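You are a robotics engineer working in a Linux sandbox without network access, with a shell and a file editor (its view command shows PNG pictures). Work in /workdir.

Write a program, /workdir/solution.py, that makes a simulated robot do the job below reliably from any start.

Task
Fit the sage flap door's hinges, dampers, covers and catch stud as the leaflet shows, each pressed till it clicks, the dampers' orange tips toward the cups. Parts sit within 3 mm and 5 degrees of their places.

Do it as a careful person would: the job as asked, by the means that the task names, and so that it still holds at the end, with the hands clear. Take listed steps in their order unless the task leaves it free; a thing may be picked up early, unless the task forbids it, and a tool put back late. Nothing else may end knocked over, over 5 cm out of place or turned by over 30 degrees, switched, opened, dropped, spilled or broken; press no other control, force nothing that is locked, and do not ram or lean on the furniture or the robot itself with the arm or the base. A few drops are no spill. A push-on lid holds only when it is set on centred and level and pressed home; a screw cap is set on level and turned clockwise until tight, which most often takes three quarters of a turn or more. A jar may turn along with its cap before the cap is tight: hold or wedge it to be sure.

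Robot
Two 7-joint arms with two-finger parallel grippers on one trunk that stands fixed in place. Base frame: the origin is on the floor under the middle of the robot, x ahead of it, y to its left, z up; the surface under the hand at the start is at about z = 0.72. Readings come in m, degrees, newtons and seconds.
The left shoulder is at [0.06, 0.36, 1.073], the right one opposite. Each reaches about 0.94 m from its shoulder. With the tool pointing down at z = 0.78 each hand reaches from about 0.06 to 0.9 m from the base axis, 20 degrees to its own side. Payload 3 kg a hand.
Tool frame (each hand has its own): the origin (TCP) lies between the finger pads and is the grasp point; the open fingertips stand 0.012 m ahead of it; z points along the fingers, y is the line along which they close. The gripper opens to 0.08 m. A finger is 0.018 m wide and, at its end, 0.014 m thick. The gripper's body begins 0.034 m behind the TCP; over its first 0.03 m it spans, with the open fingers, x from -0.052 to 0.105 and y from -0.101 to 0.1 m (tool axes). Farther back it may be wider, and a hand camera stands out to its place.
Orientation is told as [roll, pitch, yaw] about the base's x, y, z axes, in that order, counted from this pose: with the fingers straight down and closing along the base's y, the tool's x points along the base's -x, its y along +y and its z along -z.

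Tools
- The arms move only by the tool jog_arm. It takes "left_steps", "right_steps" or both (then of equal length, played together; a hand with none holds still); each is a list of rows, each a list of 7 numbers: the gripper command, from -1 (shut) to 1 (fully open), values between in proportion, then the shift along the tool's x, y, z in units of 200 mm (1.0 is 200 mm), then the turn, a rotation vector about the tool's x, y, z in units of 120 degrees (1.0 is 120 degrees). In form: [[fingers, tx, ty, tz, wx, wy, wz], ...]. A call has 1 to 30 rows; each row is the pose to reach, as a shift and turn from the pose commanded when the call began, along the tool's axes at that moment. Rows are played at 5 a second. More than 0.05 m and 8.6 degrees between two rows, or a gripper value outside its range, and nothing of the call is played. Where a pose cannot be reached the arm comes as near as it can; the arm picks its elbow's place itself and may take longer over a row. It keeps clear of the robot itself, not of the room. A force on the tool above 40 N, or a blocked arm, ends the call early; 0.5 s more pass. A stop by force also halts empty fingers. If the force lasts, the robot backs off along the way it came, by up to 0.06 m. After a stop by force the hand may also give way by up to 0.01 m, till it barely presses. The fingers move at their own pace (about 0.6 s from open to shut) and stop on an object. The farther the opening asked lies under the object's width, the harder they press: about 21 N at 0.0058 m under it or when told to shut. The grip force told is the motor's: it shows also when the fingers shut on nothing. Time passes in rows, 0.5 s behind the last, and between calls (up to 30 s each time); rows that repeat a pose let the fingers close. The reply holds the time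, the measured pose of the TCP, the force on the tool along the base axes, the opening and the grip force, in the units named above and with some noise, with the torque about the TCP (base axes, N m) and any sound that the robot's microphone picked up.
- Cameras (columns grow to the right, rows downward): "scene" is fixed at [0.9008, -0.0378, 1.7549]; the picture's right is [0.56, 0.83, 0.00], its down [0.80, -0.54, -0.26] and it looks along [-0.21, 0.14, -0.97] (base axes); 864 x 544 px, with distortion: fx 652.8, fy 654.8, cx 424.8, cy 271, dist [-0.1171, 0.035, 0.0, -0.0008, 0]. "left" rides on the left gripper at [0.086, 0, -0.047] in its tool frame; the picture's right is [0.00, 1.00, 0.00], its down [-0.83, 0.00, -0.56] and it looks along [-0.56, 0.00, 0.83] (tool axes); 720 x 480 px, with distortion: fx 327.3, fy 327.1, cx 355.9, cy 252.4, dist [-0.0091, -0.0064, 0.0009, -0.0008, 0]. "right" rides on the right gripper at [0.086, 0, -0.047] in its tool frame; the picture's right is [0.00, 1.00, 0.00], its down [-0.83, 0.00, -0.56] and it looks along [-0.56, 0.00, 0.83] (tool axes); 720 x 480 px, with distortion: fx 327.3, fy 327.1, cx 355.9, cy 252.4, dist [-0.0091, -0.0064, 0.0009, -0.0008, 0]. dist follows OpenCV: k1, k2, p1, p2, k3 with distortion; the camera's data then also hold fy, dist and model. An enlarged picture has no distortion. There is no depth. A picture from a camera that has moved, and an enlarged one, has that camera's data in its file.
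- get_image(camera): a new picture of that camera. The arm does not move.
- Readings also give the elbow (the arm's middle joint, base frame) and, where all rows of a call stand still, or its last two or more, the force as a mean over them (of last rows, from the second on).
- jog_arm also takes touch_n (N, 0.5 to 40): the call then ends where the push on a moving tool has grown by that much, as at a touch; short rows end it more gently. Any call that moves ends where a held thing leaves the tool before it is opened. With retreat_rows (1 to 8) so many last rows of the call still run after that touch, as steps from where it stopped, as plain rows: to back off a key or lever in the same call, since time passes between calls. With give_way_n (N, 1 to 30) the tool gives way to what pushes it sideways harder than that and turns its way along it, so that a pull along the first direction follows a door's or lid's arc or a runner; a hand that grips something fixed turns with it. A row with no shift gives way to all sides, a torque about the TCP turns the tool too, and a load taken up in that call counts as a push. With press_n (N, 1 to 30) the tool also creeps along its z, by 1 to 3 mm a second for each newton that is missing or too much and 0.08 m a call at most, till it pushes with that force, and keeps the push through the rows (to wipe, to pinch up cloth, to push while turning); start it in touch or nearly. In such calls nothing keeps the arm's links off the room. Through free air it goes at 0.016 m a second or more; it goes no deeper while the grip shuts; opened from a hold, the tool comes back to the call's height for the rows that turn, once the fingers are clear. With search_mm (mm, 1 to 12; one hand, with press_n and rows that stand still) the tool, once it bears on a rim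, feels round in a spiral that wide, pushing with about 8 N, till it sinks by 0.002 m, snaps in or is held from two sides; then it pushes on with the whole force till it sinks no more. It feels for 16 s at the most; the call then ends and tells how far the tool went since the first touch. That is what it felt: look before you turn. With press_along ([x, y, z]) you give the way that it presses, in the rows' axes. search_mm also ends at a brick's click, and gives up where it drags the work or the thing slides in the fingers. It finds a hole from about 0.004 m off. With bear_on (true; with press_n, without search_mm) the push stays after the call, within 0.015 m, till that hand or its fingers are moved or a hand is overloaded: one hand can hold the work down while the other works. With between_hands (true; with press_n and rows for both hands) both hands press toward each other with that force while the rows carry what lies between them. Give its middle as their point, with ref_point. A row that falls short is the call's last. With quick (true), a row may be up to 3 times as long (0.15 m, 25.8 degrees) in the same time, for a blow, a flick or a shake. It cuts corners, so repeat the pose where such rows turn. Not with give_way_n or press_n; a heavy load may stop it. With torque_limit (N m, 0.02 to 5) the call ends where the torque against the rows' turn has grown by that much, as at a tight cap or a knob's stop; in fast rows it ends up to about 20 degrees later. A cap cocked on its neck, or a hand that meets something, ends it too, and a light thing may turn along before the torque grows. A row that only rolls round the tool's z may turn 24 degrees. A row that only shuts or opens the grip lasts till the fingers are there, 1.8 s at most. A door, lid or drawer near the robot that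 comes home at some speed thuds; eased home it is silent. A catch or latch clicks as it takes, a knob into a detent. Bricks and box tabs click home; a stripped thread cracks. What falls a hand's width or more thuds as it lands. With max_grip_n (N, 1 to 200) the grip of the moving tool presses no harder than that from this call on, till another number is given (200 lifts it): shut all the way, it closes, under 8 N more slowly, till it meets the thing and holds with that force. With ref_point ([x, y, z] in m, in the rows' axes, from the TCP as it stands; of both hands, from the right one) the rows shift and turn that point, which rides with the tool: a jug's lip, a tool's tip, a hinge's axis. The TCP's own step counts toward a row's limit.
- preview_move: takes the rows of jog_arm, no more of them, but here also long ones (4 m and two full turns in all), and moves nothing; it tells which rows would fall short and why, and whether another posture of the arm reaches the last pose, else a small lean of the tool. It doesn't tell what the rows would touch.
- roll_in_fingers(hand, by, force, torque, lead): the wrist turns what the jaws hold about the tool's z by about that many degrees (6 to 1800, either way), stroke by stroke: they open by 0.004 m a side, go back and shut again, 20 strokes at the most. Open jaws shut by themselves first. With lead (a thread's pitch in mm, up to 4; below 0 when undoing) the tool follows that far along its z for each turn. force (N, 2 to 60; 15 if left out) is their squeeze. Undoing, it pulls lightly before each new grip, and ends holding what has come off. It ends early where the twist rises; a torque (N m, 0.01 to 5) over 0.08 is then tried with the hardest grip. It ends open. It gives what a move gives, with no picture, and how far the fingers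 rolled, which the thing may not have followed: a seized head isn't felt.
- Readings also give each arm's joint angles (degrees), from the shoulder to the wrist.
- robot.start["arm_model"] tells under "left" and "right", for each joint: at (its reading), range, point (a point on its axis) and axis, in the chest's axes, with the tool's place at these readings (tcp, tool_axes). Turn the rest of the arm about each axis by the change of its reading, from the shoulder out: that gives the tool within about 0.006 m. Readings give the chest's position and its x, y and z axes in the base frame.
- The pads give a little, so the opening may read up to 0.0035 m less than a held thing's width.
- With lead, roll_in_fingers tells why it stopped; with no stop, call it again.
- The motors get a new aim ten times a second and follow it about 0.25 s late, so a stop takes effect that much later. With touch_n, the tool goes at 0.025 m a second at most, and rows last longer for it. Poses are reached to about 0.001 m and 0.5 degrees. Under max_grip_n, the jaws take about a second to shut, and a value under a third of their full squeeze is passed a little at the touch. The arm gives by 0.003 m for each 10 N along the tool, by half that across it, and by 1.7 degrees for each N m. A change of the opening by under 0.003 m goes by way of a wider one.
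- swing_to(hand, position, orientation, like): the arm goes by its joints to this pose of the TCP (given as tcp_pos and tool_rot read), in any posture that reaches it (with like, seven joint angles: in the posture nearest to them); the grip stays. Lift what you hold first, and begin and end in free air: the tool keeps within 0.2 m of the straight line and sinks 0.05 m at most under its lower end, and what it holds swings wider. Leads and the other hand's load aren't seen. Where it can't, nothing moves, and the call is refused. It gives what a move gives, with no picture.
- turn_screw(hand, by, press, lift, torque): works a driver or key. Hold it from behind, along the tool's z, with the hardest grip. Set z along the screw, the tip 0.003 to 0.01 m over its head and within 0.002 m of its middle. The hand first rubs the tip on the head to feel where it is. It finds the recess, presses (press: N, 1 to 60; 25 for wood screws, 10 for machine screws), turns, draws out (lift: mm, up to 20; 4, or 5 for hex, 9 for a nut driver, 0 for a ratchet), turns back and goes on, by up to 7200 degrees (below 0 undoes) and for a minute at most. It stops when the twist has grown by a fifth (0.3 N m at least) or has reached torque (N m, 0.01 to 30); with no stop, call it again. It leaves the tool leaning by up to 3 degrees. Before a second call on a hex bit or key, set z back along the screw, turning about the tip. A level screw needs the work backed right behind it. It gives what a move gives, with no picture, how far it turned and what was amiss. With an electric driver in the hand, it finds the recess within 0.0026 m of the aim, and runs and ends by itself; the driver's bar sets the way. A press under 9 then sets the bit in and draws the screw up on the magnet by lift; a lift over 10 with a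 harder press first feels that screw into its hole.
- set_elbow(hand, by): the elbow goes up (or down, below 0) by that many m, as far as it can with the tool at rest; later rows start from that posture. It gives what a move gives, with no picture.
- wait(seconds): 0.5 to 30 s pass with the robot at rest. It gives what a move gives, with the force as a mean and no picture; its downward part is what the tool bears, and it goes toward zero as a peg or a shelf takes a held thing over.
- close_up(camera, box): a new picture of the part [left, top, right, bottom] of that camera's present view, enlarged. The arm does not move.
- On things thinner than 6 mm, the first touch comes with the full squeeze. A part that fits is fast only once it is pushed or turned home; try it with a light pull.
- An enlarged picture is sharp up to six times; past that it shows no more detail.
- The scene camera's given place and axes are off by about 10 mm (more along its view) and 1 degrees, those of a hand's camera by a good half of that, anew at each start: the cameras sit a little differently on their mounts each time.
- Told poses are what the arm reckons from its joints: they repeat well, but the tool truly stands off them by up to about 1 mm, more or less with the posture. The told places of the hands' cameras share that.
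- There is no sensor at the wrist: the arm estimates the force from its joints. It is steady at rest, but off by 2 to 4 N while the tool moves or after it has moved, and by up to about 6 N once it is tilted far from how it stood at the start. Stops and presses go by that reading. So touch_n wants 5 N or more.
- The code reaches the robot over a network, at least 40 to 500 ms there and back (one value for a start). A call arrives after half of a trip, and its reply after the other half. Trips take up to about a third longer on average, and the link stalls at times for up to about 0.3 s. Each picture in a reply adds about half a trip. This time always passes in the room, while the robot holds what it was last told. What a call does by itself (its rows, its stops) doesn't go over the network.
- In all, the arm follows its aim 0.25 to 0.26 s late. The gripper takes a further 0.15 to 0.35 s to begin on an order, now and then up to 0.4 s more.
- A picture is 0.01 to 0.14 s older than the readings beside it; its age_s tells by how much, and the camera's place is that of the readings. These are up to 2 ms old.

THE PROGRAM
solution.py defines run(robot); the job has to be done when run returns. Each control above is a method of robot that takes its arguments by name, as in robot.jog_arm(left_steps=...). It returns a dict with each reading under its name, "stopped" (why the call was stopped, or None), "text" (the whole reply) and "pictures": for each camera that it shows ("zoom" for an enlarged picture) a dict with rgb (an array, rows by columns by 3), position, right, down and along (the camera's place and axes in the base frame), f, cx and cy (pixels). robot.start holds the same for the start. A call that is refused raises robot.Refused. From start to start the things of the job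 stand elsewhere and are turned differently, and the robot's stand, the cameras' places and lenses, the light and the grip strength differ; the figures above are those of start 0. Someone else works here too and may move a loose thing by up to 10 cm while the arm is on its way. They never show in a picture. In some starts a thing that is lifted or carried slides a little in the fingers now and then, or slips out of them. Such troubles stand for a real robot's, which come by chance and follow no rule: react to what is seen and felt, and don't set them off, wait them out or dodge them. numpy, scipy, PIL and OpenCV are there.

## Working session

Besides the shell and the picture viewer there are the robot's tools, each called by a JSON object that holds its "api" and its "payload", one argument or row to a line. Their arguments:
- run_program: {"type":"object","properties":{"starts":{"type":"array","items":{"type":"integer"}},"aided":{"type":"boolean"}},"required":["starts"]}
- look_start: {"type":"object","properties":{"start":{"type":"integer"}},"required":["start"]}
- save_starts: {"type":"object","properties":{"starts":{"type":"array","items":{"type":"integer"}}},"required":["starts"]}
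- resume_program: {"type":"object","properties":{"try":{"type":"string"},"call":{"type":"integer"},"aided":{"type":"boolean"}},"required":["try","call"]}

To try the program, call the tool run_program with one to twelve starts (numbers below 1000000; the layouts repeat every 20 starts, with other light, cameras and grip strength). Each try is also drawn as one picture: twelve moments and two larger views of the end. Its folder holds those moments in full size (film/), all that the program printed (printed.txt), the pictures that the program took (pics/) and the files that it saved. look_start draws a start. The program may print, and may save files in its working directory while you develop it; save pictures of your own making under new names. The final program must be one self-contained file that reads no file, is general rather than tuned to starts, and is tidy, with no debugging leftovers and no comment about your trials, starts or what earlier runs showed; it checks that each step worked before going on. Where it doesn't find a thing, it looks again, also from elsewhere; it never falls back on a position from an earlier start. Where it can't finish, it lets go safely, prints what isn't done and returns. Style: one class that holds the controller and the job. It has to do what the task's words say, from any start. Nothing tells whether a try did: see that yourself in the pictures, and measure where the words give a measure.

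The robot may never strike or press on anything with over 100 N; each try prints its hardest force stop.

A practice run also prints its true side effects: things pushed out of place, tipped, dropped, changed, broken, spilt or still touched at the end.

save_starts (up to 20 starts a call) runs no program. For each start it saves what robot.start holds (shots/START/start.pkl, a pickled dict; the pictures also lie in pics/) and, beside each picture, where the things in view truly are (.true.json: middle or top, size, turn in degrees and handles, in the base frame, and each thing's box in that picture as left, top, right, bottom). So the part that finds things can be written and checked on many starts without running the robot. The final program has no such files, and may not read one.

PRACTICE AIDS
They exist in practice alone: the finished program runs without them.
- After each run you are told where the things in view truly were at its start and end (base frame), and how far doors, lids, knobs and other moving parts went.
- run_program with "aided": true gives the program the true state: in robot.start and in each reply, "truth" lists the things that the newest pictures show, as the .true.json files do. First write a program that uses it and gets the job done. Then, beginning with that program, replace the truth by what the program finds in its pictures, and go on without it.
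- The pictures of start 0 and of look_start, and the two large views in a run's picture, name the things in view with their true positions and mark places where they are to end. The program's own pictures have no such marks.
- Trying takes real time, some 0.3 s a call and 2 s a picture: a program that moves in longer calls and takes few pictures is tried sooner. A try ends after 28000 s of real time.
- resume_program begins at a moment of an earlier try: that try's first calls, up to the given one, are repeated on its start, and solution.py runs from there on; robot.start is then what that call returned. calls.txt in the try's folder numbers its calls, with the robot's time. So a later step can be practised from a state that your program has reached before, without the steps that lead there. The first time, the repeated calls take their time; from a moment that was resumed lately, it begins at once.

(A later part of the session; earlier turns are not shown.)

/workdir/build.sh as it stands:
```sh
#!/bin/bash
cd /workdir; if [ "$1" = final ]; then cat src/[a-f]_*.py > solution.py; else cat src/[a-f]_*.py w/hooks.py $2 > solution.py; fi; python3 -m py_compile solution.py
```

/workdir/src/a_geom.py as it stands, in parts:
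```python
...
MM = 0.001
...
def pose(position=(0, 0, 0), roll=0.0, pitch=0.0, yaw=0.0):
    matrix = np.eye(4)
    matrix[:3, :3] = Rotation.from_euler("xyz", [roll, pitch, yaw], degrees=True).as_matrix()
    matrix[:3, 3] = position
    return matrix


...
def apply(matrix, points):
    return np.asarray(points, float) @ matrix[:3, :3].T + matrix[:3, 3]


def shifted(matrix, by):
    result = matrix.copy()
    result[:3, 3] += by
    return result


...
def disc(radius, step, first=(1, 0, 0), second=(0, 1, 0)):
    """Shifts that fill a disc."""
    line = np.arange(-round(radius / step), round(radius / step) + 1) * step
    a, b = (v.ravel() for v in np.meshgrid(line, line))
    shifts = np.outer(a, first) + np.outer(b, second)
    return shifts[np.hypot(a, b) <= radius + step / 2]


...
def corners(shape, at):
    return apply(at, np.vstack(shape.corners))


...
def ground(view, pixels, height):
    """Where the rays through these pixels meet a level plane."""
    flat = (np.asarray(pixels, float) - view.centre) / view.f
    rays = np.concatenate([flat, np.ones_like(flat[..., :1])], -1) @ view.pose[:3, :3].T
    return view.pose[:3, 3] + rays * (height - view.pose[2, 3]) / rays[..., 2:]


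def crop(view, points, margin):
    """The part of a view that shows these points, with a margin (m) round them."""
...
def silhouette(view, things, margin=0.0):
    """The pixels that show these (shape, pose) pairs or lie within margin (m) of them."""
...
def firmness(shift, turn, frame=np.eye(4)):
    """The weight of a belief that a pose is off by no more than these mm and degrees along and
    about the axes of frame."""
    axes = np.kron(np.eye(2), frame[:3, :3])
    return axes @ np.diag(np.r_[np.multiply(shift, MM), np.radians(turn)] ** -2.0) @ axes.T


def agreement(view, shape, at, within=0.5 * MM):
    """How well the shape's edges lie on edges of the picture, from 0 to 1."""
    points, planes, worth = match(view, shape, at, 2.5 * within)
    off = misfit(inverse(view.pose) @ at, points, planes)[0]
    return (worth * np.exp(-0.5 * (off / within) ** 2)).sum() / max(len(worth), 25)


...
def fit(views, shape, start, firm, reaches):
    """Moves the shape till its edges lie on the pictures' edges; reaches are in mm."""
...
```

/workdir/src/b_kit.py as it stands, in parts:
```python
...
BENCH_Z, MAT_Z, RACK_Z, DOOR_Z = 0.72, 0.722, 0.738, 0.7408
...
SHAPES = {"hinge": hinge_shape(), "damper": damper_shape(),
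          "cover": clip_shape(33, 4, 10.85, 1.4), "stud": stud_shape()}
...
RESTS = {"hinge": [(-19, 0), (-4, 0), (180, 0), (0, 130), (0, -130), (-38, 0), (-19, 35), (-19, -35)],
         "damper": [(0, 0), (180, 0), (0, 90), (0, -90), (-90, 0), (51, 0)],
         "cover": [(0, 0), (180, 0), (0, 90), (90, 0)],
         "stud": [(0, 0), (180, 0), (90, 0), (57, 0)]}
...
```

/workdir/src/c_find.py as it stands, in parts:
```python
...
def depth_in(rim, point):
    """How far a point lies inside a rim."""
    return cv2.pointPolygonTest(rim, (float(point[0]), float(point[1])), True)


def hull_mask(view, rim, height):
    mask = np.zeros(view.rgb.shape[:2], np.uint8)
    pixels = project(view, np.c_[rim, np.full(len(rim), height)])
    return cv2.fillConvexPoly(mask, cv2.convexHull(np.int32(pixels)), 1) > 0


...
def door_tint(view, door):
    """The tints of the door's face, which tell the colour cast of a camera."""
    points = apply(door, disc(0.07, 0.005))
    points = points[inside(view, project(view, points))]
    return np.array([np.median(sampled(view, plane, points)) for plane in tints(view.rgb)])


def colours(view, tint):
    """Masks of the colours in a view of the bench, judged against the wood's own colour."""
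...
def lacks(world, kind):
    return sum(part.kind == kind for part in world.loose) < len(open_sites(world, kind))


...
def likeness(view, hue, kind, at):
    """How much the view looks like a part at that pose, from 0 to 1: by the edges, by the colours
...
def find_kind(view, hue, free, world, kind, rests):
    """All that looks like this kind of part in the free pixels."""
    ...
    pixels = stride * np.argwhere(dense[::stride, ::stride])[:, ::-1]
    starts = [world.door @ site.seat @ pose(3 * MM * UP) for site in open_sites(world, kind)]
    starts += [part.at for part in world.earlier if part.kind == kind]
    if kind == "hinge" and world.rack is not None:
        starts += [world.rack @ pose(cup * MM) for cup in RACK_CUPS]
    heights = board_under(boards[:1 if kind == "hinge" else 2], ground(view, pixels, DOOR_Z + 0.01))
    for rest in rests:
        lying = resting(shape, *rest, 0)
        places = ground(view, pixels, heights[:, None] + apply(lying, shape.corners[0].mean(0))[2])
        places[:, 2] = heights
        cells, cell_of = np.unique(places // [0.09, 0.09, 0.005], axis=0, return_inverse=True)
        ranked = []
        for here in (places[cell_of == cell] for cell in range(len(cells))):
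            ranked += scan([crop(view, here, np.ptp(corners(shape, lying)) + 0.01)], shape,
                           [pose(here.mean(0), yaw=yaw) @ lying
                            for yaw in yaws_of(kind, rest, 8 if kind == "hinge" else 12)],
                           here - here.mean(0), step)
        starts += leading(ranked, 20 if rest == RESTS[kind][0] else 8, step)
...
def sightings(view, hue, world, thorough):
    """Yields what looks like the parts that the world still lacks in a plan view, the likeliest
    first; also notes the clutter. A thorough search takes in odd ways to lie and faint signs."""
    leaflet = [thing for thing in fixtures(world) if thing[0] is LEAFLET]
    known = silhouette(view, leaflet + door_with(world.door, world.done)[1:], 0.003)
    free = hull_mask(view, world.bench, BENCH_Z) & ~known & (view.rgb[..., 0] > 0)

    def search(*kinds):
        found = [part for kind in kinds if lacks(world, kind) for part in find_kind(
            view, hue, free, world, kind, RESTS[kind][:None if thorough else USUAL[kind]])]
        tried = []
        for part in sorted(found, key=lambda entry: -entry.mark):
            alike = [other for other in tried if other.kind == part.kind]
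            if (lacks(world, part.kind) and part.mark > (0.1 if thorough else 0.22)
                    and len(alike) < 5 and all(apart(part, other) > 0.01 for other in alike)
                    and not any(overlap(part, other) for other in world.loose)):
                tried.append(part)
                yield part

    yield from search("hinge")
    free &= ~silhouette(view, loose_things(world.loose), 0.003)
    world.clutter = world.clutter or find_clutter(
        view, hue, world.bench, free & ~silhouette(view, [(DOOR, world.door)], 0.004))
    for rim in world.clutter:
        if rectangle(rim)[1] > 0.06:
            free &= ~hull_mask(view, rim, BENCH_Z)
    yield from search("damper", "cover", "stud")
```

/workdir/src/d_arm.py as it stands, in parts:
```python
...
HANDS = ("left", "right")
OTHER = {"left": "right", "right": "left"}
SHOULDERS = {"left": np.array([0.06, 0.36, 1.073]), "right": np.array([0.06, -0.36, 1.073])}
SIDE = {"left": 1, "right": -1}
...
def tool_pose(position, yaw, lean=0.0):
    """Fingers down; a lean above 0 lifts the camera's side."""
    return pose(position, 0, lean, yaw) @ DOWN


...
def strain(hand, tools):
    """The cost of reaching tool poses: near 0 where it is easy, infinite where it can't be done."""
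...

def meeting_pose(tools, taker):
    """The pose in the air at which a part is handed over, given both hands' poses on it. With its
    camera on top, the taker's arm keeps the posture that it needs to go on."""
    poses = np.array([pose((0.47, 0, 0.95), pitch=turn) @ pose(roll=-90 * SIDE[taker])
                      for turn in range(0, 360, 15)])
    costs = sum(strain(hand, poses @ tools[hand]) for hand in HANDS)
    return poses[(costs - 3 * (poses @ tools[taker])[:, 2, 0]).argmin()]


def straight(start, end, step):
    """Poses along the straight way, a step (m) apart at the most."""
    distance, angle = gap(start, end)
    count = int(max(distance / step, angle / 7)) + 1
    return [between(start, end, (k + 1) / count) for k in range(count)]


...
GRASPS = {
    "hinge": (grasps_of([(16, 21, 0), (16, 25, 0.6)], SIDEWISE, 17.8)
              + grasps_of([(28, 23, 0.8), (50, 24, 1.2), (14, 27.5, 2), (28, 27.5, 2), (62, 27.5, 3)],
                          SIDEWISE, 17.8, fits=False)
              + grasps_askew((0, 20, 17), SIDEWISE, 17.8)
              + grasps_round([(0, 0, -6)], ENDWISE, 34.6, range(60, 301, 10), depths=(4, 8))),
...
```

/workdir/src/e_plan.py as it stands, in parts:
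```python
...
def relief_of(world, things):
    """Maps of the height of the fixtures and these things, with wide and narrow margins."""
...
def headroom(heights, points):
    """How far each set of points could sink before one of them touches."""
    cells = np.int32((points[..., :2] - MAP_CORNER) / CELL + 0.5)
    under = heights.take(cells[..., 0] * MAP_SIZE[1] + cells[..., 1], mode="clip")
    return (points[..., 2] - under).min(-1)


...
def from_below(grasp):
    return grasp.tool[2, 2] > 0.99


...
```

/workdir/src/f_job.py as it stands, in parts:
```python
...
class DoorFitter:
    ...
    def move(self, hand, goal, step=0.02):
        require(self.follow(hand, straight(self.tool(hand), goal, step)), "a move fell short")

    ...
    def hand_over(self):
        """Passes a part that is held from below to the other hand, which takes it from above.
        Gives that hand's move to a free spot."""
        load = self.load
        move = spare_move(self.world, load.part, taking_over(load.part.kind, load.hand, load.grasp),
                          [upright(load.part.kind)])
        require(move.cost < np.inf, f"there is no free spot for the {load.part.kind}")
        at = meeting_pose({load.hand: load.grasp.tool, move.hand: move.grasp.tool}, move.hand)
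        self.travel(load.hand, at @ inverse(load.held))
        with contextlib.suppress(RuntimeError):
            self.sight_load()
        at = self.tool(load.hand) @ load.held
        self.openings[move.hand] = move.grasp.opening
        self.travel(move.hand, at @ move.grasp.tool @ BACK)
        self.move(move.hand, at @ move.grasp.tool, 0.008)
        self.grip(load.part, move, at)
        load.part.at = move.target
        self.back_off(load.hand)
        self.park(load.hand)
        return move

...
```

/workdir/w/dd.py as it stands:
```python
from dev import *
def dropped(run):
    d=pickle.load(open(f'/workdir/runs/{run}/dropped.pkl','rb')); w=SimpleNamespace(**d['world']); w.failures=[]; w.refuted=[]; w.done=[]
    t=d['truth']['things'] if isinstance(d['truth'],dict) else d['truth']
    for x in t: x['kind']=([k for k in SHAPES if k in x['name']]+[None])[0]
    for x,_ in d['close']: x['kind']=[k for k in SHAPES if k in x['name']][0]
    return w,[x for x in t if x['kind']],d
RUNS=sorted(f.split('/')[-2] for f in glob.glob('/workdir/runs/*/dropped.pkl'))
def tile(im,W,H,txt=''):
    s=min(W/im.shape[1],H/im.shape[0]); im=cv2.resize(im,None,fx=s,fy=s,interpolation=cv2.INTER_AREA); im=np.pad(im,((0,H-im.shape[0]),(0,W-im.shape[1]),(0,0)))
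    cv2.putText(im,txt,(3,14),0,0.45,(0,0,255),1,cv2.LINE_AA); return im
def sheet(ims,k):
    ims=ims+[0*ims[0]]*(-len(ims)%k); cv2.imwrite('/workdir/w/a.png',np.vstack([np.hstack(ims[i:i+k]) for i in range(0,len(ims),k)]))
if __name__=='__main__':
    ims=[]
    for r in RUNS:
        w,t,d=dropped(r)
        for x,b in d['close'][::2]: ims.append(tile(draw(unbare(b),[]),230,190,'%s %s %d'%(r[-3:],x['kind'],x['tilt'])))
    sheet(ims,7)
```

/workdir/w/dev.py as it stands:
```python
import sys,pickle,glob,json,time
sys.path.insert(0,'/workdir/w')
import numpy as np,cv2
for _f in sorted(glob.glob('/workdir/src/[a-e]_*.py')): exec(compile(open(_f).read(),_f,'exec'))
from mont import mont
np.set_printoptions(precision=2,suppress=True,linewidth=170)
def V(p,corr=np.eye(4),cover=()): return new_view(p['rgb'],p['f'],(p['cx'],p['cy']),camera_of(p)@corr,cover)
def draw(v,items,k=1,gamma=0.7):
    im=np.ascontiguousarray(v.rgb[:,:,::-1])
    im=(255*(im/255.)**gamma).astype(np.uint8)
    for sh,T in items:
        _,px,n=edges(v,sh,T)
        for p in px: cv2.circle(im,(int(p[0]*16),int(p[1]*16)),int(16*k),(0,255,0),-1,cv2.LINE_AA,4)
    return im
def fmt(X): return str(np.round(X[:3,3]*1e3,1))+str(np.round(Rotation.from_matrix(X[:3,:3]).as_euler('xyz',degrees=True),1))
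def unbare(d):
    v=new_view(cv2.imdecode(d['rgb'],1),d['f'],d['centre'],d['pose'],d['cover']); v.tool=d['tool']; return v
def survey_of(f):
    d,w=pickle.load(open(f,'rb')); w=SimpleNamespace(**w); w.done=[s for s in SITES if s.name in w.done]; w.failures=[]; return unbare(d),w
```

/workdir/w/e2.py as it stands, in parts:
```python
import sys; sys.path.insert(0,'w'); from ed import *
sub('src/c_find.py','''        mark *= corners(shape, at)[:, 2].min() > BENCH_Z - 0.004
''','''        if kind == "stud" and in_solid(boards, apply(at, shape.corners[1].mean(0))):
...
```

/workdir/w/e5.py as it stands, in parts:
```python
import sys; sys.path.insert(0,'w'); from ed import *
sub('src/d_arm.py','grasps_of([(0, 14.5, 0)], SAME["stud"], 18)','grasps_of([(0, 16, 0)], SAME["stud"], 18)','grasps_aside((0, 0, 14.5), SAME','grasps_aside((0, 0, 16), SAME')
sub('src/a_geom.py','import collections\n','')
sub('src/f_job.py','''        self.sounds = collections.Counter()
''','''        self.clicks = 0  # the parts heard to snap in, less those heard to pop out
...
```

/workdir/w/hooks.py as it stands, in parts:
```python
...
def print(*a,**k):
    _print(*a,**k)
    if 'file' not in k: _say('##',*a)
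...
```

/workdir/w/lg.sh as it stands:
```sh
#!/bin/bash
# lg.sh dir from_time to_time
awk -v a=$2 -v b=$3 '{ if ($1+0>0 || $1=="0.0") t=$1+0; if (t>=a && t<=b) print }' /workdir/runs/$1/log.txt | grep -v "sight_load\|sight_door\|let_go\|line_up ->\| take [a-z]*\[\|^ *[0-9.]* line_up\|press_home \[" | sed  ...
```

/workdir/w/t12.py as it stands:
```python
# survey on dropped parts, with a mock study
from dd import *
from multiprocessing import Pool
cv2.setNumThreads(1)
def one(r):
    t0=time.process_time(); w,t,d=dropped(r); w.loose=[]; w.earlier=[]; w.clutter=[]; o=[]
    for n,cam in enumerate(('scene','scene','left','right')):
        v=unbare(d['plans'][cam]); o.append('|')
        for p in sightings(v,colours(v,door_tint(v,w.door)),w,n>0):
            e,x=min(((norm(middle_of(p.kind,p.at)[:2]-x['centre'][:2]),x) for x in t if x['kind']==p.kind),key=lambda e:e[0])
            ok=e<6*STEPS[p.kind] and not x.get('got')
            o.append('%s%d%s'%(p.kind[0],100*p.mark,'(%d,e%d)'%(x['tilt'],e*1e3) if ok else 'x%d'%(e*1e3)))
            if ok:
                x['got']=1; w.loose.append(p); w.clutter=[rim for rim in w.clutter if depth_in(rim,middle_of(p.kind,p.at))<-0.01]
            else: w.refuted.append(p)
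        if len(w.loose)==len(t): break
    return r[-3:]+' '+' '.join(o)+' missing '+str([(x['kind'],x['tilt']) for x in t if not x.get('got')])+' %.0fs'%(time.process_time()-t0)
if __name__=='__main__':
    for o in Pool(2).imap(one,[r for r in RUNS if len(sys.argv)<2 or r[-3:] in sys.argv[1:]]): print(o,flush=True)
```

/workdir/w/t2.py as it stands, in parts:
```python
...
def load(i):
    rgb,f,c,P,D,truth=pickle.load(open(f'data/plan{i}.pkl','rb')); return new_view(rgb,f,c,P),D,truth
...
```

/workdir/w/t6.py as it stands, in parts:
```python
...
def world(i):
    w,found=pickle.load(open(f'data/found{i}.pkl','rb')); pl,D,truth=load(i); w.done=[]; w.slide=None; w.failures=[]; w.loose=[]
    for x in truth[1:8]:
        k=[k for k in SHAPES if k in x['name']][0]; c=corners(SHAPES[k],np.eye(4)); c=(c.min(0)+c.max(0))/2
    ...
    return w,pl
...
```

```bash
cd /workdir; w/lg.sh 029_start185 100 800 150 | grep -v "fit o\|^ \[\|parked\|unwind\|held\|sits_home\|play [a-z]* [39] {" | head -90
```

```text
 113.0 study -> True
 113.0 seen hinge[568.3 -98.3 737.2 | -16.2 -0.7 47.1] 0.50
 113.0 study hinge[568.3 -98.3 737.2 | -16.2 -0.7 47.1]
 139.9 study -> True
 139.9 seen damper[504.2 -2.1 729.6 | -0.6 0.4 149.4] 0.59
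 139.9 study damper[504.2 -2.1 729.6 | -0.6 0.4 149.4]
 173.2 study -> True
 173.2 seen cover[431.1 -5.1 731.6 | -1.2 -0.3 31.6] 0.57
 173.2 study cover[431.1 -5.1 731.6 | -1.2 -0.3 31.6]
 202.2 study -> True
 202.2 seen cover[587.4 -181.0 731.8 | -0.2 -0.2 -136.1] 0.56
 202.2 study cover[587.4 -181.0 731.8 | -0.2 -0.2 -136.1]
 213.2 study -> True
 213.2 seen stud[426.4 236.8 729.9 | 0.0 0.4 0.4] 0.56
 213.2 study stud[426.4 236.8 729.9 | 0.0 0.4 0.4]
 234.7 study -> True
 234.7 seen damper[349.3 61.7 729.8 | 1.2 0.7 71.1] 0.55
 234.7 study damper[349.3 61.7 729.8 | 1.2 0.7 71.1]
 246.4 study -> True
 246.4 parts o028_survey 40s door [775.1 -60.5 740.8 | 0.0 0.0 -52.7] clutter 8 loose 7
 246.4 slide_door
 274.6 play left 7 {'touch_n': 8} left [ 0.5 -0.4 -0.4] 0.3deg z 744.5 F [-1.1, -1.2, 0.8] w 0.0137
 288.4 play right 7 {'touch_n': 8} left [-0.2 -0.1 0.6] 0.2deg z 740.4 F [-1.4, -0.8, 0.9] w 0.048
 293.3 play left 15 {} left [0.9 2.6 0.2] 0.9deg z 744.7 F [1.9, 4.0, 2.0] w 0.0039
 293.3 play right 15 {} left [-0.8 -0.9 -0.1] 0.4deg z 740.2 F [0.6, -3.8, 0.2] w 0.0386
 299.9 survey
 318.9 seen hinge[609.7 130.7 738.8 | -18.5 0.8 5.3] 0.60
 318.9 seen hinge[568.4 -98.3 736.9 | -16.2 -0.8 47.1] 0.52
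 318.9 seen cover[430.8 -4.9 730.3 | -0.1 3.2 31.7] 0.68
 318.9 seen cover[585.8 -179.2 731.8 | 0.6 -0.2 44.1] 0.65
 318.9 seen damper[504.2 -2.1 729.6 | -0.5 0.4 149.4] 0.60
 318.9 seen damper[349.3 61.7 729.7 | 1.2 0.7 71.2] 0.56
 318.9 seen stud[426.6 236.7 730.1 | -0.0 -0.0 0.4] 0.55
 318.9 parts o034_survey 20s door [707.3 -83.7 740.8 | 0.0 0.0 -75.4] clutter 8 loose 7
 318.9 fit_part hinge[609.7 130.8 738.6 | -19.1 -0.2 5.0] hinge 1
 318.9 approach hinge[609.7 130.8 738.6 | -19.1 -0.2 5.0] 
 350.4 sight_part left hinge[609.7 130.8 738.6 | -19.1 -0.2 5.0]
 350.4 approach -> left cost 0.4 grasp [0.0 16.0 22.4 | 0.0 10.0 -90.0] open 30
 366.6 press_home left [759.8 48.5 763.8 | 179.7 -10.8 14.9]
 368.5 play left 5 {'touch_n': 7} left [0.2 0. 3. ] 0.6deg z 764.8 F [0.1, -1.3, -0.5] w 0.0175 heard: snap TOUCH
 369.2 press_home -> True
 372.1 fit_part hinge[567.5 -98.4 736.6 | -19.1 0.4 47.6] hinge 2
 372.1 approach hinge[567.5 -98.4 736.6 | -19.1 0.4 47.6] 
 394.3 sight_part right hinge[567.5 -98.4 736.6 | -19.1 0.4 47.6]
 394.3 ## Setback: the hinge isn't where it was seen.
 394.3 recover
 394.3 back_off right
 398.2 survey
 407.7 seen hinge[1128.7 -77.2 733.7 | -4.8 -0.9 -45.7] 0.24
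 407.7 study hinge[1128.7 -77.2 733.7 | -4.8 -0.9 -45.7]
 407.7 study -> False
 407.7 seen cover[585.7 -179.1 731.9 | -0.5 0.1 -135.9] 0.63
 407.7 seen damper[504.3 -2.0 729.6 | -0.7 0.8 149.4] 0.59
 407.7 seen damper[349.2 61.7 729.7 | 1.4 0.7 71.3] 0.55
 407.7 seen stud[426.5 236.6 730.0 | -0.1 0.1 0.4] 0.55
 407.7 seen cover[430.8 -4.9 730.3 | -0.5 -0.8 31.5] 0.52
 407.7 parts o049_survey 24s door [707.1 -84.0 740.8 | 0.0 0.0 -75.2] clutter 8 loose 5
 407.7 seen hinge[1134.7 -70.3 737.2 | -19.0 -2.4 -48.8] 0.23
 407.7 study hinge[1134.7 -70.3 737.2 | -19.0 -2.4 -48.8]
 407.7 study -> False
 407.7 seen hinge[1227.4 -85.6 740.8 | -18.7 -37.4 50.6] 0.18
 407.7 study hinge[1227.4 -85.6 740.8 | -18.7 -37.4 50.6]
 407.7 study -> False
 407.7 seen hinge[1113.1 -300.9 737.1 | -18.8 -0.8 40.2] 0.18
 407.7 study hinge[1113.1 -300.9 737.1 | -18.8 -0.8 40.2]
 407.7 study -> False
 407.7 seen hinge[1056.1 -243.8 737.2 | -19.3 0.5 -130.3] 0.17
 407.7 study hinge[1056.1 -243.8 737.2 | -19.3 0.5 -130.3]
 407.7 study -> False
 407.7 seen hinge[1125.2 -304.9 747.7 | 179.9 1.2 -135.4] 0.17
 407.7 study hinge[1125.2 -304.9 747.7 | 179.9 1.2 -135.4]
 407.7 study -> False
 407.7 parts o050_survey 55s door [707.1 -84.0 740.8 | 0.0 0.0 -75.2] clutter 8 loose 5
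 474.3 seen hinge[510.7 -70.6 740.8 | -19.6 36.8 67.3] 0.16
 474.3 study hinge[510.7 -70.6 740.8 | -19.6 36.8 67.3]
 527.5 study -> True
 527.5 parts o053_survey 46s door [707.1 -84.0 740.8 | 0.0 0.0 -75.2] clutter 8 loose 6
 527.5 set_aside hinge[508.2 -78.1 744.5 | -179.7 48.6 -105.4]
 527.5 approach hinge[508.2 -78.1 744.5 | -179.7 48.6 -105.4] 
 538.9 sight_part right hinge[508.2 -78.1 744.5 | -179.7 48.6 -105.4]
 538.9 approach -> right cost 2.2 grasp [-1.4 0.0 -9.8 | 180.0 -20.0 180.0] open 47
 546.4 put_down [644.0 39.0 768.5 | 180.0 0.0 14.8]
 555.9 play right 5 {'touch_n': 6} left [0.2 0.1 1. ] 0.3deg z 777.6 F [-2.3, -1.2, 3.0] w 0.0339
 558.8 find_again hinge[644.0 39.0 768.5 | 180.0 0.0 14.8]
 558.8 study hinge[644.0 39.0 768.5 | 180.0 0.0 14.8]
 585.6 study -> True
 585.6 set_aside hinge[644.6 39.3 768.3 | 179.7 0.3 14.3]
 585.6 approach hinge[644.6 39.3 768.3 | 179.7 0.3 14.3] 
 594.2 sight_part left hinge[644.6 39.3 768.3 | 179.7 0.3 14.3]
 594.2 approach -> left cost 0.5 grasp [0.0 0.0 -10.0 | 180.0 0.0 180.0] open 47
```

View /workdir/runs/029_start186/film.png

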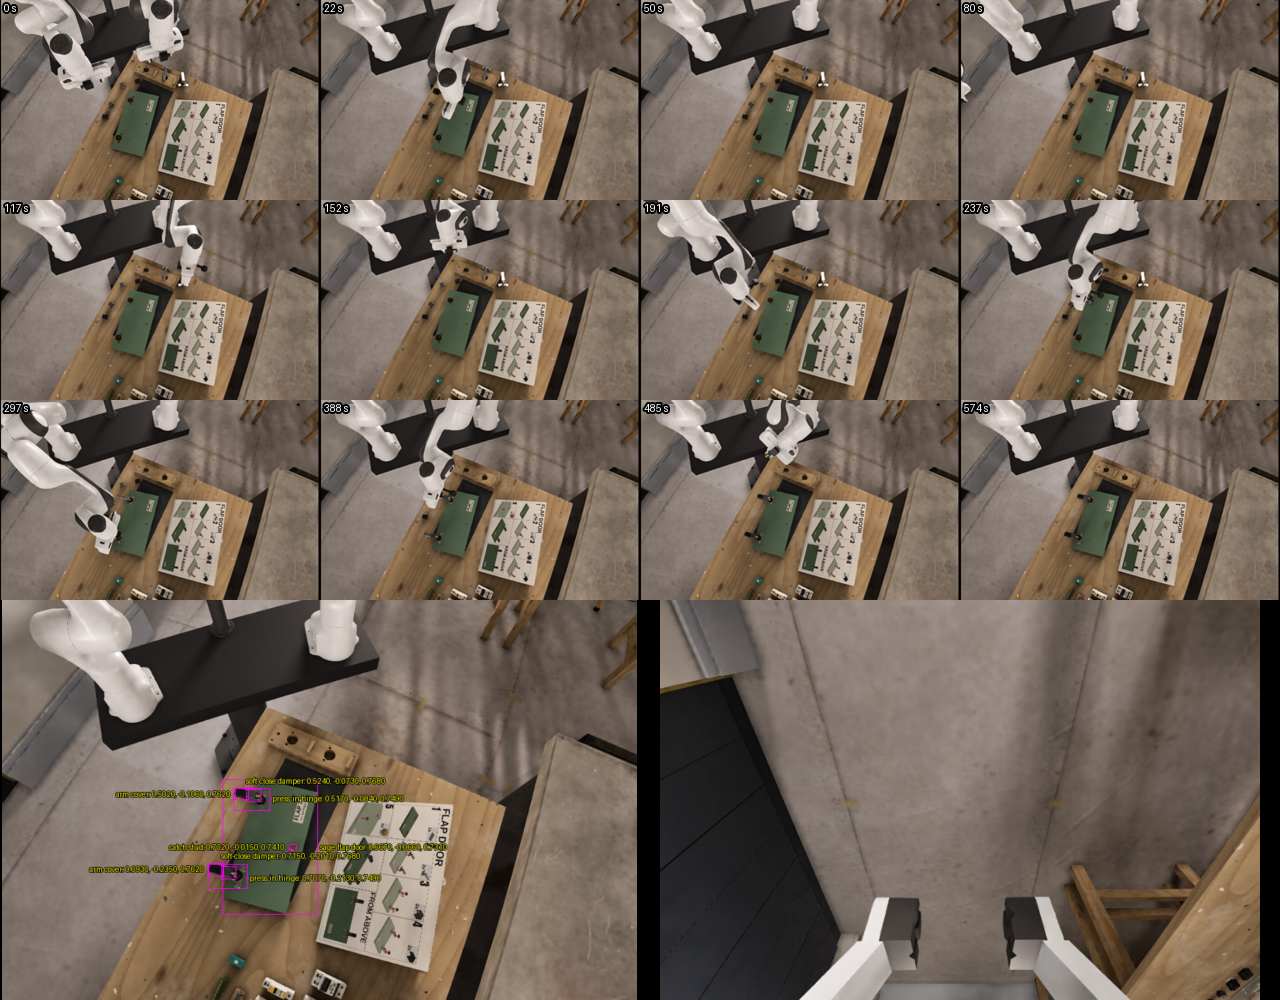

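```bash
cd /workdir/w && export OMP_NUM_THREADS=1 OPENBLAS_NUM_THREADS=1 && cat > t17.py <<'EOF'
from dd import *
t=[]
at=pose((0.5082,-0.0781,0.7445),-179.7,48.6,-105.4)
for f in ('o050','o053'):
    v,w=survey_of(f'/workdir/runs/029_start185/{f}_survey.pkl'); w.refuted=[]
    hue=colours(v,door_tint(v,w.door))
    c=crop(v,corners(SHAPES['hinge'],at),0.03); l,tp=np.rint(v.centre-c.centre).astype(int)
    t+= [tile(draw(c,[]),400,400),tile(draw(c,[(SHAPES['hinge'],at)],0.4),400,400),tile(np.dstack([hue.grey[tp:tp+c.size[1],l:l+c.size[0]]]*3).astype(np.uint8)*255,400,400)]
    a2=fit([c],SHAPES['hinge'],at,firmness((3,3,1.5),(3,3,6)),(3,2,1.4,1))
    print(agreement(c,SHAPES['hinge'],a2,0.7*MM),likeness(v,hue,'hinge',a2))
    free=silhouette(v,[(SHAPES['hinge'],at)],0.02)
    for p in sorted(find_kind(v,hue,free,w,'hinge',RESTS['hinge']),key=lambda p:-p.mark)[:3]: print(fmt(p.at),p.mark)
sheet(t,3)
EOF
python3 t17.py
```

```text
0.47969676022809427 0.3793669609891251
[516.2 -77.4 761. ][-38.1  -1.4  72. ] 0.1856404805340853
[510.8 -68.9 736.9][-18.3  -1.9  72.9] 0.1826397998687517
[510.4 -74.1 747.7][ 179.2    0.4 -111. ] 0.17325075719936733
0.4532238760232158 0.4532238760232158
[515.2 -55.9 745.3][-178.7  -48.3 -106.9] 0.18964551319931244
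[511.6 -67.9 740.9][-18.9  33.   70.3] 0.1775544544764549
[513.4 -58.4 733.7][-1.9  3.9 74.5] 0.1705252284767094
```

View /workdir/w/a.png

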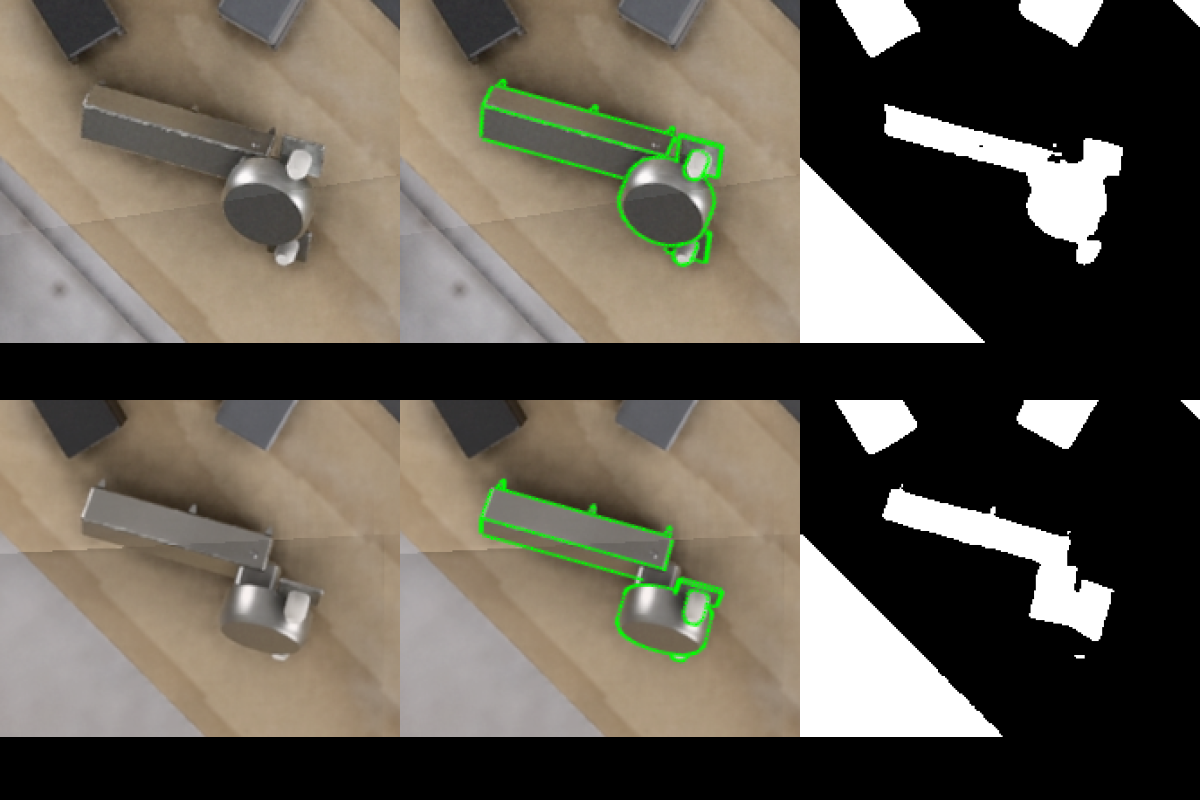

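```bash
cd /workdir && export OMP_NUM_THREADS=1 OPENBLAS_NUM_THREADS=1 && cat > w/e6.py <<'EOF'
import sys; sys.path.insert(0,'w'); from ed import *
sub('src/c_find.py','''        places = ground(view, pixels, heights[:, None] + apply(lying, shape.corners[0].mean(0))[2])
''','''        body = apply(lying, shape.corners[0].mean(0))
        lying = shifted(lying, body * [-1, -1, 0])
        places = ground(view, pixels, heights[:, None] + body[2])
''','''    def search(*kinds):
        found = [part for kind in kinds if lacks(world, kind) for part in find_kind(
            view, hue, free, world, kind,''','''    reach = np.any([hull_mask(view, (shoulder + disc(0.93, 0.05))[:, :2], BENCH_Z)
                    for shoulder in SHOULDERS.values()], axis=0)

    def search(*kinds):
        found = [part for kind in kinds if lacks(world, kind) for part in find_kind(
            view, hue, free & reach, world, kind,''',''' & (view.rgb[..., 0] > 0)

    reach''',''' & (view.rgb[..., 0] > 0)
    reach''')
EOF
python3 w/e6.py; cd w; python3 t17.py; python3 t12.py
```

```text
0.47969676022809427 0.3793669609891251
[509.  -78.  745.6][ 178.7   48.1 -106.6] 0.3705750875587133
[505.  -75.7 745.3][ 177.9   50.1 -105.6] 0.20615422156299862
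[515.9 -81.9 745.5][-179.2   52.8 -105.9] 0.2020617559947275
0.4532238760232158 0.4532238760232158
[508.6 -77.6 745.5][ 179.7   49.  -105.7] 0.4535606505070416
[497.8 -74.8 745.6][-176.7   51.  -102.2] 0.2142749152717446
[515.2 -55.7 745.4][-178.6  -48.4 -106.8] 0.18937418471571613
121 | h45(0,e0) h27(28,e2) c67(180,e3) c57(0,e1) s45(90,e0) d22(95,e1) | d60(90,e0) missing [] 24s
124 | h57(19,e0) h56(19,e0) s76(180,e0) c51(177,e3) c49(0,e2) d47(0,e2) | d53(90,e1) missing [] 24s
129 | h60(23,e2) c67(180,e3) s46(90,e0) d41(180,e3) c39(25,e2) | h57(42,e0) d47(90,e0) missing [] 78s
131 | c57(0,e1) d53(180,e0) d51(180,e1) c47(0,e0) s42(90,e0) | h61(135,e0) h57(35,e0) missing [] 49s
134 | h55(2,e2) h34(15,e2) s64(57,e0) c59(0,e0) c58(0,e0) d35(90,e3) d29(126,e8) missing [] 13s
137 | h57(19,e0) h39(12,e4) c73(180,e0) c57(180,e0) s57(90,e0) d52(180,e1) d30(90,e0) missing [] 19s
```

```bash
cd /workdir && export OMP_NUM_THREADS=1 OPENBLAS_NUM_THREADS=1 && cat > w/e7.py <<'EOF'
import sys; sys.path.insert(0,'w'); from ed import *
cut('src/d_arm.py','def meeting_pose(','def straight(','''def meeting_pose(tools, taker, bench):
    """The pose well over the bench at which a part is handed over, given both hands' poses on it.
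    With its camera on top, the taker's arm keeps the posture that it needs to go on."""
    place = max(itertools.product((0.47, 0.52, 0.57), (0, 0.08, -0.08), [0.95]),
                key=lambda point: min(depth_in(bench, point), 0.13))
    poses = np.array([pose(place, pitch=turn) @ pose(roll=-90 * SIDE[taker])
                      for turn in range(0, 360, 15)])
    costs = sum(strain(hand, poses @ tools[hand]) for hand in HANDS)
    return poses[(costs - 3 * (poses @ tools[taker])[:, 2, 0]).argmin()]


''')
sub('src/f_job.py',"move.grasp.tool}, move.hand)","move.grasp.tool}, move.hand,\n                          self.world.bench)")
EOF
python3 w/e7.py; cd w; cat > t16.py <<'EOF'
from dd import *
g0=[g for g in GRASPS['cover'] if from_below(g)][0]
for i in range(20):
    w=pickle.load(open(f'/workdir/data/world_start{i}.pkl','rb')); o=[]
    for taker in HANDS:
        for spin in (0,180):
            tools={OTHER[taker]:g0.tool,taker:tool_pose((0,0,0.0085),spin)}; at=meeting_pose(tools,taker,w.bench)
            o.append('%.1f/%.1f(%.1f)'%(*[strain(h,at@tools[h]) for h in HANDS],(at@tools[taker])[2,0]))
    H=relief_of(w,[]).wide; pts=np.array([at[:3,3]+[a,b,0] for a in (-.1,0,.1) for b in np.arange(-.32,.33,.02)])
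    print(i,at[:3,3],'depth %.2f %.2f'%(depth_in(w.bench,(0.47,0)),depth_in(w.bench,at[:3,3])),'room %.3f'%headroom(H,pts),*o)
EOF
python3 t16.py
```

```text
0 [0.52 0.08 0.95] depth 0.09 0.15 room 0.212 0.2/0.2(1.0) 0.3/0.4(1.0) 0.3/0.3(1.0) 0.2/0.2(1.0)
1 [0.47 0.   0.95] depth 0.23 0.23 room 0.202 0.2/0.2(1.0) 0.3/0.4(1.0) 0.4/0.3(1.0) 0.2/0.2(1.0)
2 [0.47 0.   0.95] depth 0.14 0.14 room 0.202 0.2/0.2(1.0) 0.3/0.4(1.0) 0.4/0.3(1.0) 0.2/0.2(1.0)
3 [0.47 0.   0.95] depth 0.14 0.14 room 0.212 0.2/0.2(1.0) 0.3/0.4(1.0) 0.4/0.3(1.0) 0.2/0.2(1.0)
4 [0.47 0.   0.95] depth 0.14 0.14 room 0.202 0.2/0.2(1.0) 0.3/0.4(1.0) 0.4/0.3(1.0) 0.2/0.2(1.0)
5 [0.47 0.08 0.95] depth 0.09 0.15 room 0.202 0.2/0.2(1.0) 0.3/0.4(1.0) 0.3/0.3(1.0) 0.2/0.2(1.0)
6 [0.47 0.   0.95] depth 0.14 0.14 room 0.212 0.2/0.2(1.0) 0.3/0.4(1.0) 0.4/0.3(1.0) 0.2/0.2(1.0)
7 [0.52 0.08 0.95] depth 0.04 0.13 room 0.212 0.2/0.2(1.0) 0.3/0.4(1.0) 0.3/0.3(1.0) 0.2/0.2(1.0)
8 [0.52 0.08 0.95] depth 0.04 0.13 room 0.202 0.2/0.2(1.0) 0.3/0.4(1.0) 0.3/0.3(1.0) 0.2/0.2(1.0)
9 [0.47 0.   0.95] depth 0.18 0.18 room 0.212 0.2/0.2(1.0) 0.3/0.4(1.0) 0.4/0.3(1.0) 0.2/0.2(1.0)
10 [0.52 0.   0.95] depth 0.12 0.15 room 0.212 0.2/0.2(1.0) 0.3/0.3(1.0) 0.3/0.3(1.0) 0.2/0.2(1.0)
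11 [0.57 0.   0.95] depth 0.09 0.16 room 0.212 0.2/0.2(1.0) 0.4/0.3(1.0) 0.3/0.4(1.0) 0.2/0.2(1.0)
12 [0.47 0.08 0.95] depth 0.09 0.15 room 0.202 0.2/0.2(1.0) 0.3/0.4(1.0) 0.3/0.3(1.0) 0.2/0.2(1.0)
13 [0.52 0.08 0.95] depth 0.04 0.13 room 0.202 0.2/0.2(1.0) 0.3/0.4(1.0) 0.3/0.3(1.0) 0.2/0.2(1.0)
14 [0.47 0.   0.95] depth 0.14 0.14 room 0.202 0.2/0.2(1.0) 0.3/0.4(1.0) 0.4/0.3(1.0) 0.2/0.2(1.0)
15 [0.47 0.   0.95] depth 0.14 0.14 room 0.212 0.2/0.2(1.0) 0.3/0.4(1.0) 0.4/0.3(1.0) 0.2/0.2(1.0)
16 [0.47 0.   0.95] depth 0.14 0.14 room 0.202 0.2/0.2(1.0) 0.3/0.4(1.0) 0.4/0.3(1.0) 0.2/0.2(1.0)
17 [0.47 0.   0.95] depth 0.23 0.23 room 0.202 0.2/0.2(1.0) 0.3/0.4(1.0) 0.4/0.3(1.0) 0.2/0.2(1.0)
18 [0.52 0.08 0.95] depth 0.04 0.13 room 0.212 0.2/0.2(1.0) 0.3/0.4(1.0) 0.3/0.3(1.0) 0.2/0.2(1.0)
19 [0.47 0.   0.95] depth 0.14 0.14 room 0.202 0.2/0.2(1.0) 0.3/0.4(1.0) 0.4/0.3(1.0) 0.2/0.2(1.0)
```

```bash
cd /workdir && sed -i 's/(0, 0.08, -0.08), \[0.95\])/(0, 0.08, -0.08), [0.92])/' src/d_arm.py && awk 'length>100{print FILENAME":"FNR": "$0}' src/*.py; ./build.sh final; python3 - <<'EOF'
import ast,re,collections
s=open('/workdir/solution.py').read(); t=ast.parse(s)
names=collections.Counter(n.id for n in ast.walk(t) if isinstance(n,ast.Name) and isinstance(n.ctx,ast.Load))
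names.update(n.attr for n in ast.walk(t) if isinstance(n,ast.Attribute))
for n in ast.walk(t):
    if isinstance(n,ast.FunctionDef):
        if not names[n.name]: print('unused def',n.name)
        loads={x.id for x in ast.walk(n) if isinstance(x,ast.Name) and isinstance(x.ctx,ast.Load)}
        for x in ast.walk(n):
            if isinstance(x,ast.Name) and isinstance(x.ctx,ast.Store) and x.id not in loads and x.id!='_': print('unused local',n.name,x.id)
            if isinstance(x,ast.arg) and x.arg not in loads and x.arg!='self': print('unused arg',n.name,x.arg)
for n in t.body:
    if isinstance(n,ast.Assign):
        for x in ast.walk(n):
            if isinstance(x,ast.Name) and isinstance(x.ctx,ast.Store) and not names[x.id]: print('unused global',x.id)
tops={n.name for n in t.body if isinstance(n,ast.FunctionDef)}
for n in ast.walk(t):
    if isinstance(n,ast.FunctionDef):
        for x in ast.walk(n):
            if isinstance(x,ast.Name) and isinstance(x.ctx,ast.Store) and x.id in tops or isinstance(x,ast.arg) and x.arg in tops: print('shadow',n.name,getattr(x,'id',None) or x.arg)
print([n.name for n in ast.walk(t) if isinstance(n,ast.FunctionDef) and not ast.get_docstring(n) and n.end_lineno-n.lineno>6])
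EOF
grep -n "start" solution.py | wc -l
```

```text
src/b_kit.py:103: RESTS = {"hinge": [(-19, 0), (-4, 0), (180, 0), (0, 130), (0, -130), (-38, 0), (-19, 35), (-19, -35)],
src/b_kit.py:110: LEANS = {"hinge": list(itertools.product(range(-45, 31, 12), [*range(-45, 46, 15), 90, 135, 180, 225, 270])),
src/c_find.py:105:     ranked = scan([plan], DOOR, [turned(door, turn) for turn in (-2, 0, 2)], disc(0.06, 0.004), 0.004)
src/c_find.py:131:               for middle, length, yaw in sides(cv2.approxPolyDP(cv2.convexHull(rim), 0.02, True)[:, 0])
src/c_find.py:133:     mark, at = best_fit([view], LEAFLET, starts, firmness((15, 15, 2), (0.5, 0.5, 3)), (16, 10, 6, 4))
src/c_find.py:145:     mark, at = best_fit([view], RACK, leading(ranked, 4, 0.004), firmness((5, 5, 1), (0.2, 0.2, 1.5)),
src/c_find.py:175:     rims = np.vstack([apply(at, shape.samples[shape.samples[:, 14] < 0, :3]) for shape, at in boards])
src/d_arm.py:80:         add_box(shape, (-9.5, 9.5), (side * (inner - 0.6), side * (inner + 15)), (-10, 12.5), edges=False)
src/d_arm.py:93:               + lattice((-10, 10), (0, 20), (-10, -10), 4) + lattice((-11, 11), (0, 27), (-22, -22), 5))
src/d_arm.py:95:     body = lattice((-52, 105), (-101, 101), (-34, -34), 7) + lattice((-52, 105), (-101, 101), (-64, -64), 40)
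src/d_arm.py:142:               + grasps_of([(28, 23, 0.8), (50, 24, 1.2), (14, 27.5, 2), (28, 27.5, 2), (62, 27.5, 3)],
src/d_arm.py:158:              + grasps_round([(0, 0, 5.5)], SIDEWISE, 18, [*range(40, 131, 10), *range(230, 321, 10)])
src/e_plan.py:116:                                 hand=hand, tools=[tools[i, own[i].argmin()] for i in (k, k - steps)])
src/e_plan.py:163:     holds = [new_hold(inverse(part.at) @ tool_pose(top + aside + abs(lean) / 9 * MM * UP, yaw, lean),
src/e_plan.py:172:                 and depth_in(world.bench, place + shift) > min(0.035, depth_in(world.bench, place))):
src/e_plan.py:195:         turn = Rotation.from_rotvec(axis * np.radians(degrees)) * Rotation.from_matrix(part.at[:3, :3])
src/e_plan.py:284:     return np.array([between(start, goal, share) for share in np.linspace(0, 1, int(farthest / 0.012) + 3)])
src/e_plan.py:290:     costs = np.max([hold_costs(relief, holds, door) for door in way[[0, len(way) // 2, -1]]], axis=0)
src/e_plan.py:304:     doors[:, :2, 3] += np.tile(list(itertools.product(steps, steps)), (len(doors) // len(steps) ** 2, 1))
src/e_plan.py:332:     """Whether a loose part hinders the door's slide, or would be hard to take when its turn comes."""
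src/e_plan.py:353:     on_seat = on_door(world, part) and seats.query(rim_points(corners(SHAPES[part.kind], at)))[0].min() < 0.012
src/f_job.py:82:             hand=hand, position=goal[:3, 3].tolist(), orientation=angles.tolist(), like=EASY_JOINTS))
src/f_job.py:149:                         self.carrier(camera) @ self.mounts[camera] @ self.corrections[camera], cover)
src/f_job.py:417:         way = [tool] * 5 + straight(tool, shifted(tool, move.shift), max(0.002, norm(move.shift) / 24))
src/f_job.py:541:         options = [(fitting_move(present_relief(world, part), kind, taking_now(world, part), part.at,
unused def __init__
shadow add_solid corners
shadow add_prism edges
shadow add_lathe sides
shadow add_hole sides
shadow edges run
shadow door_holds apart
['door_shape', 'rack_shape', 'hinge_shape', 'search', '__init__', 'take', 'work']
51
```

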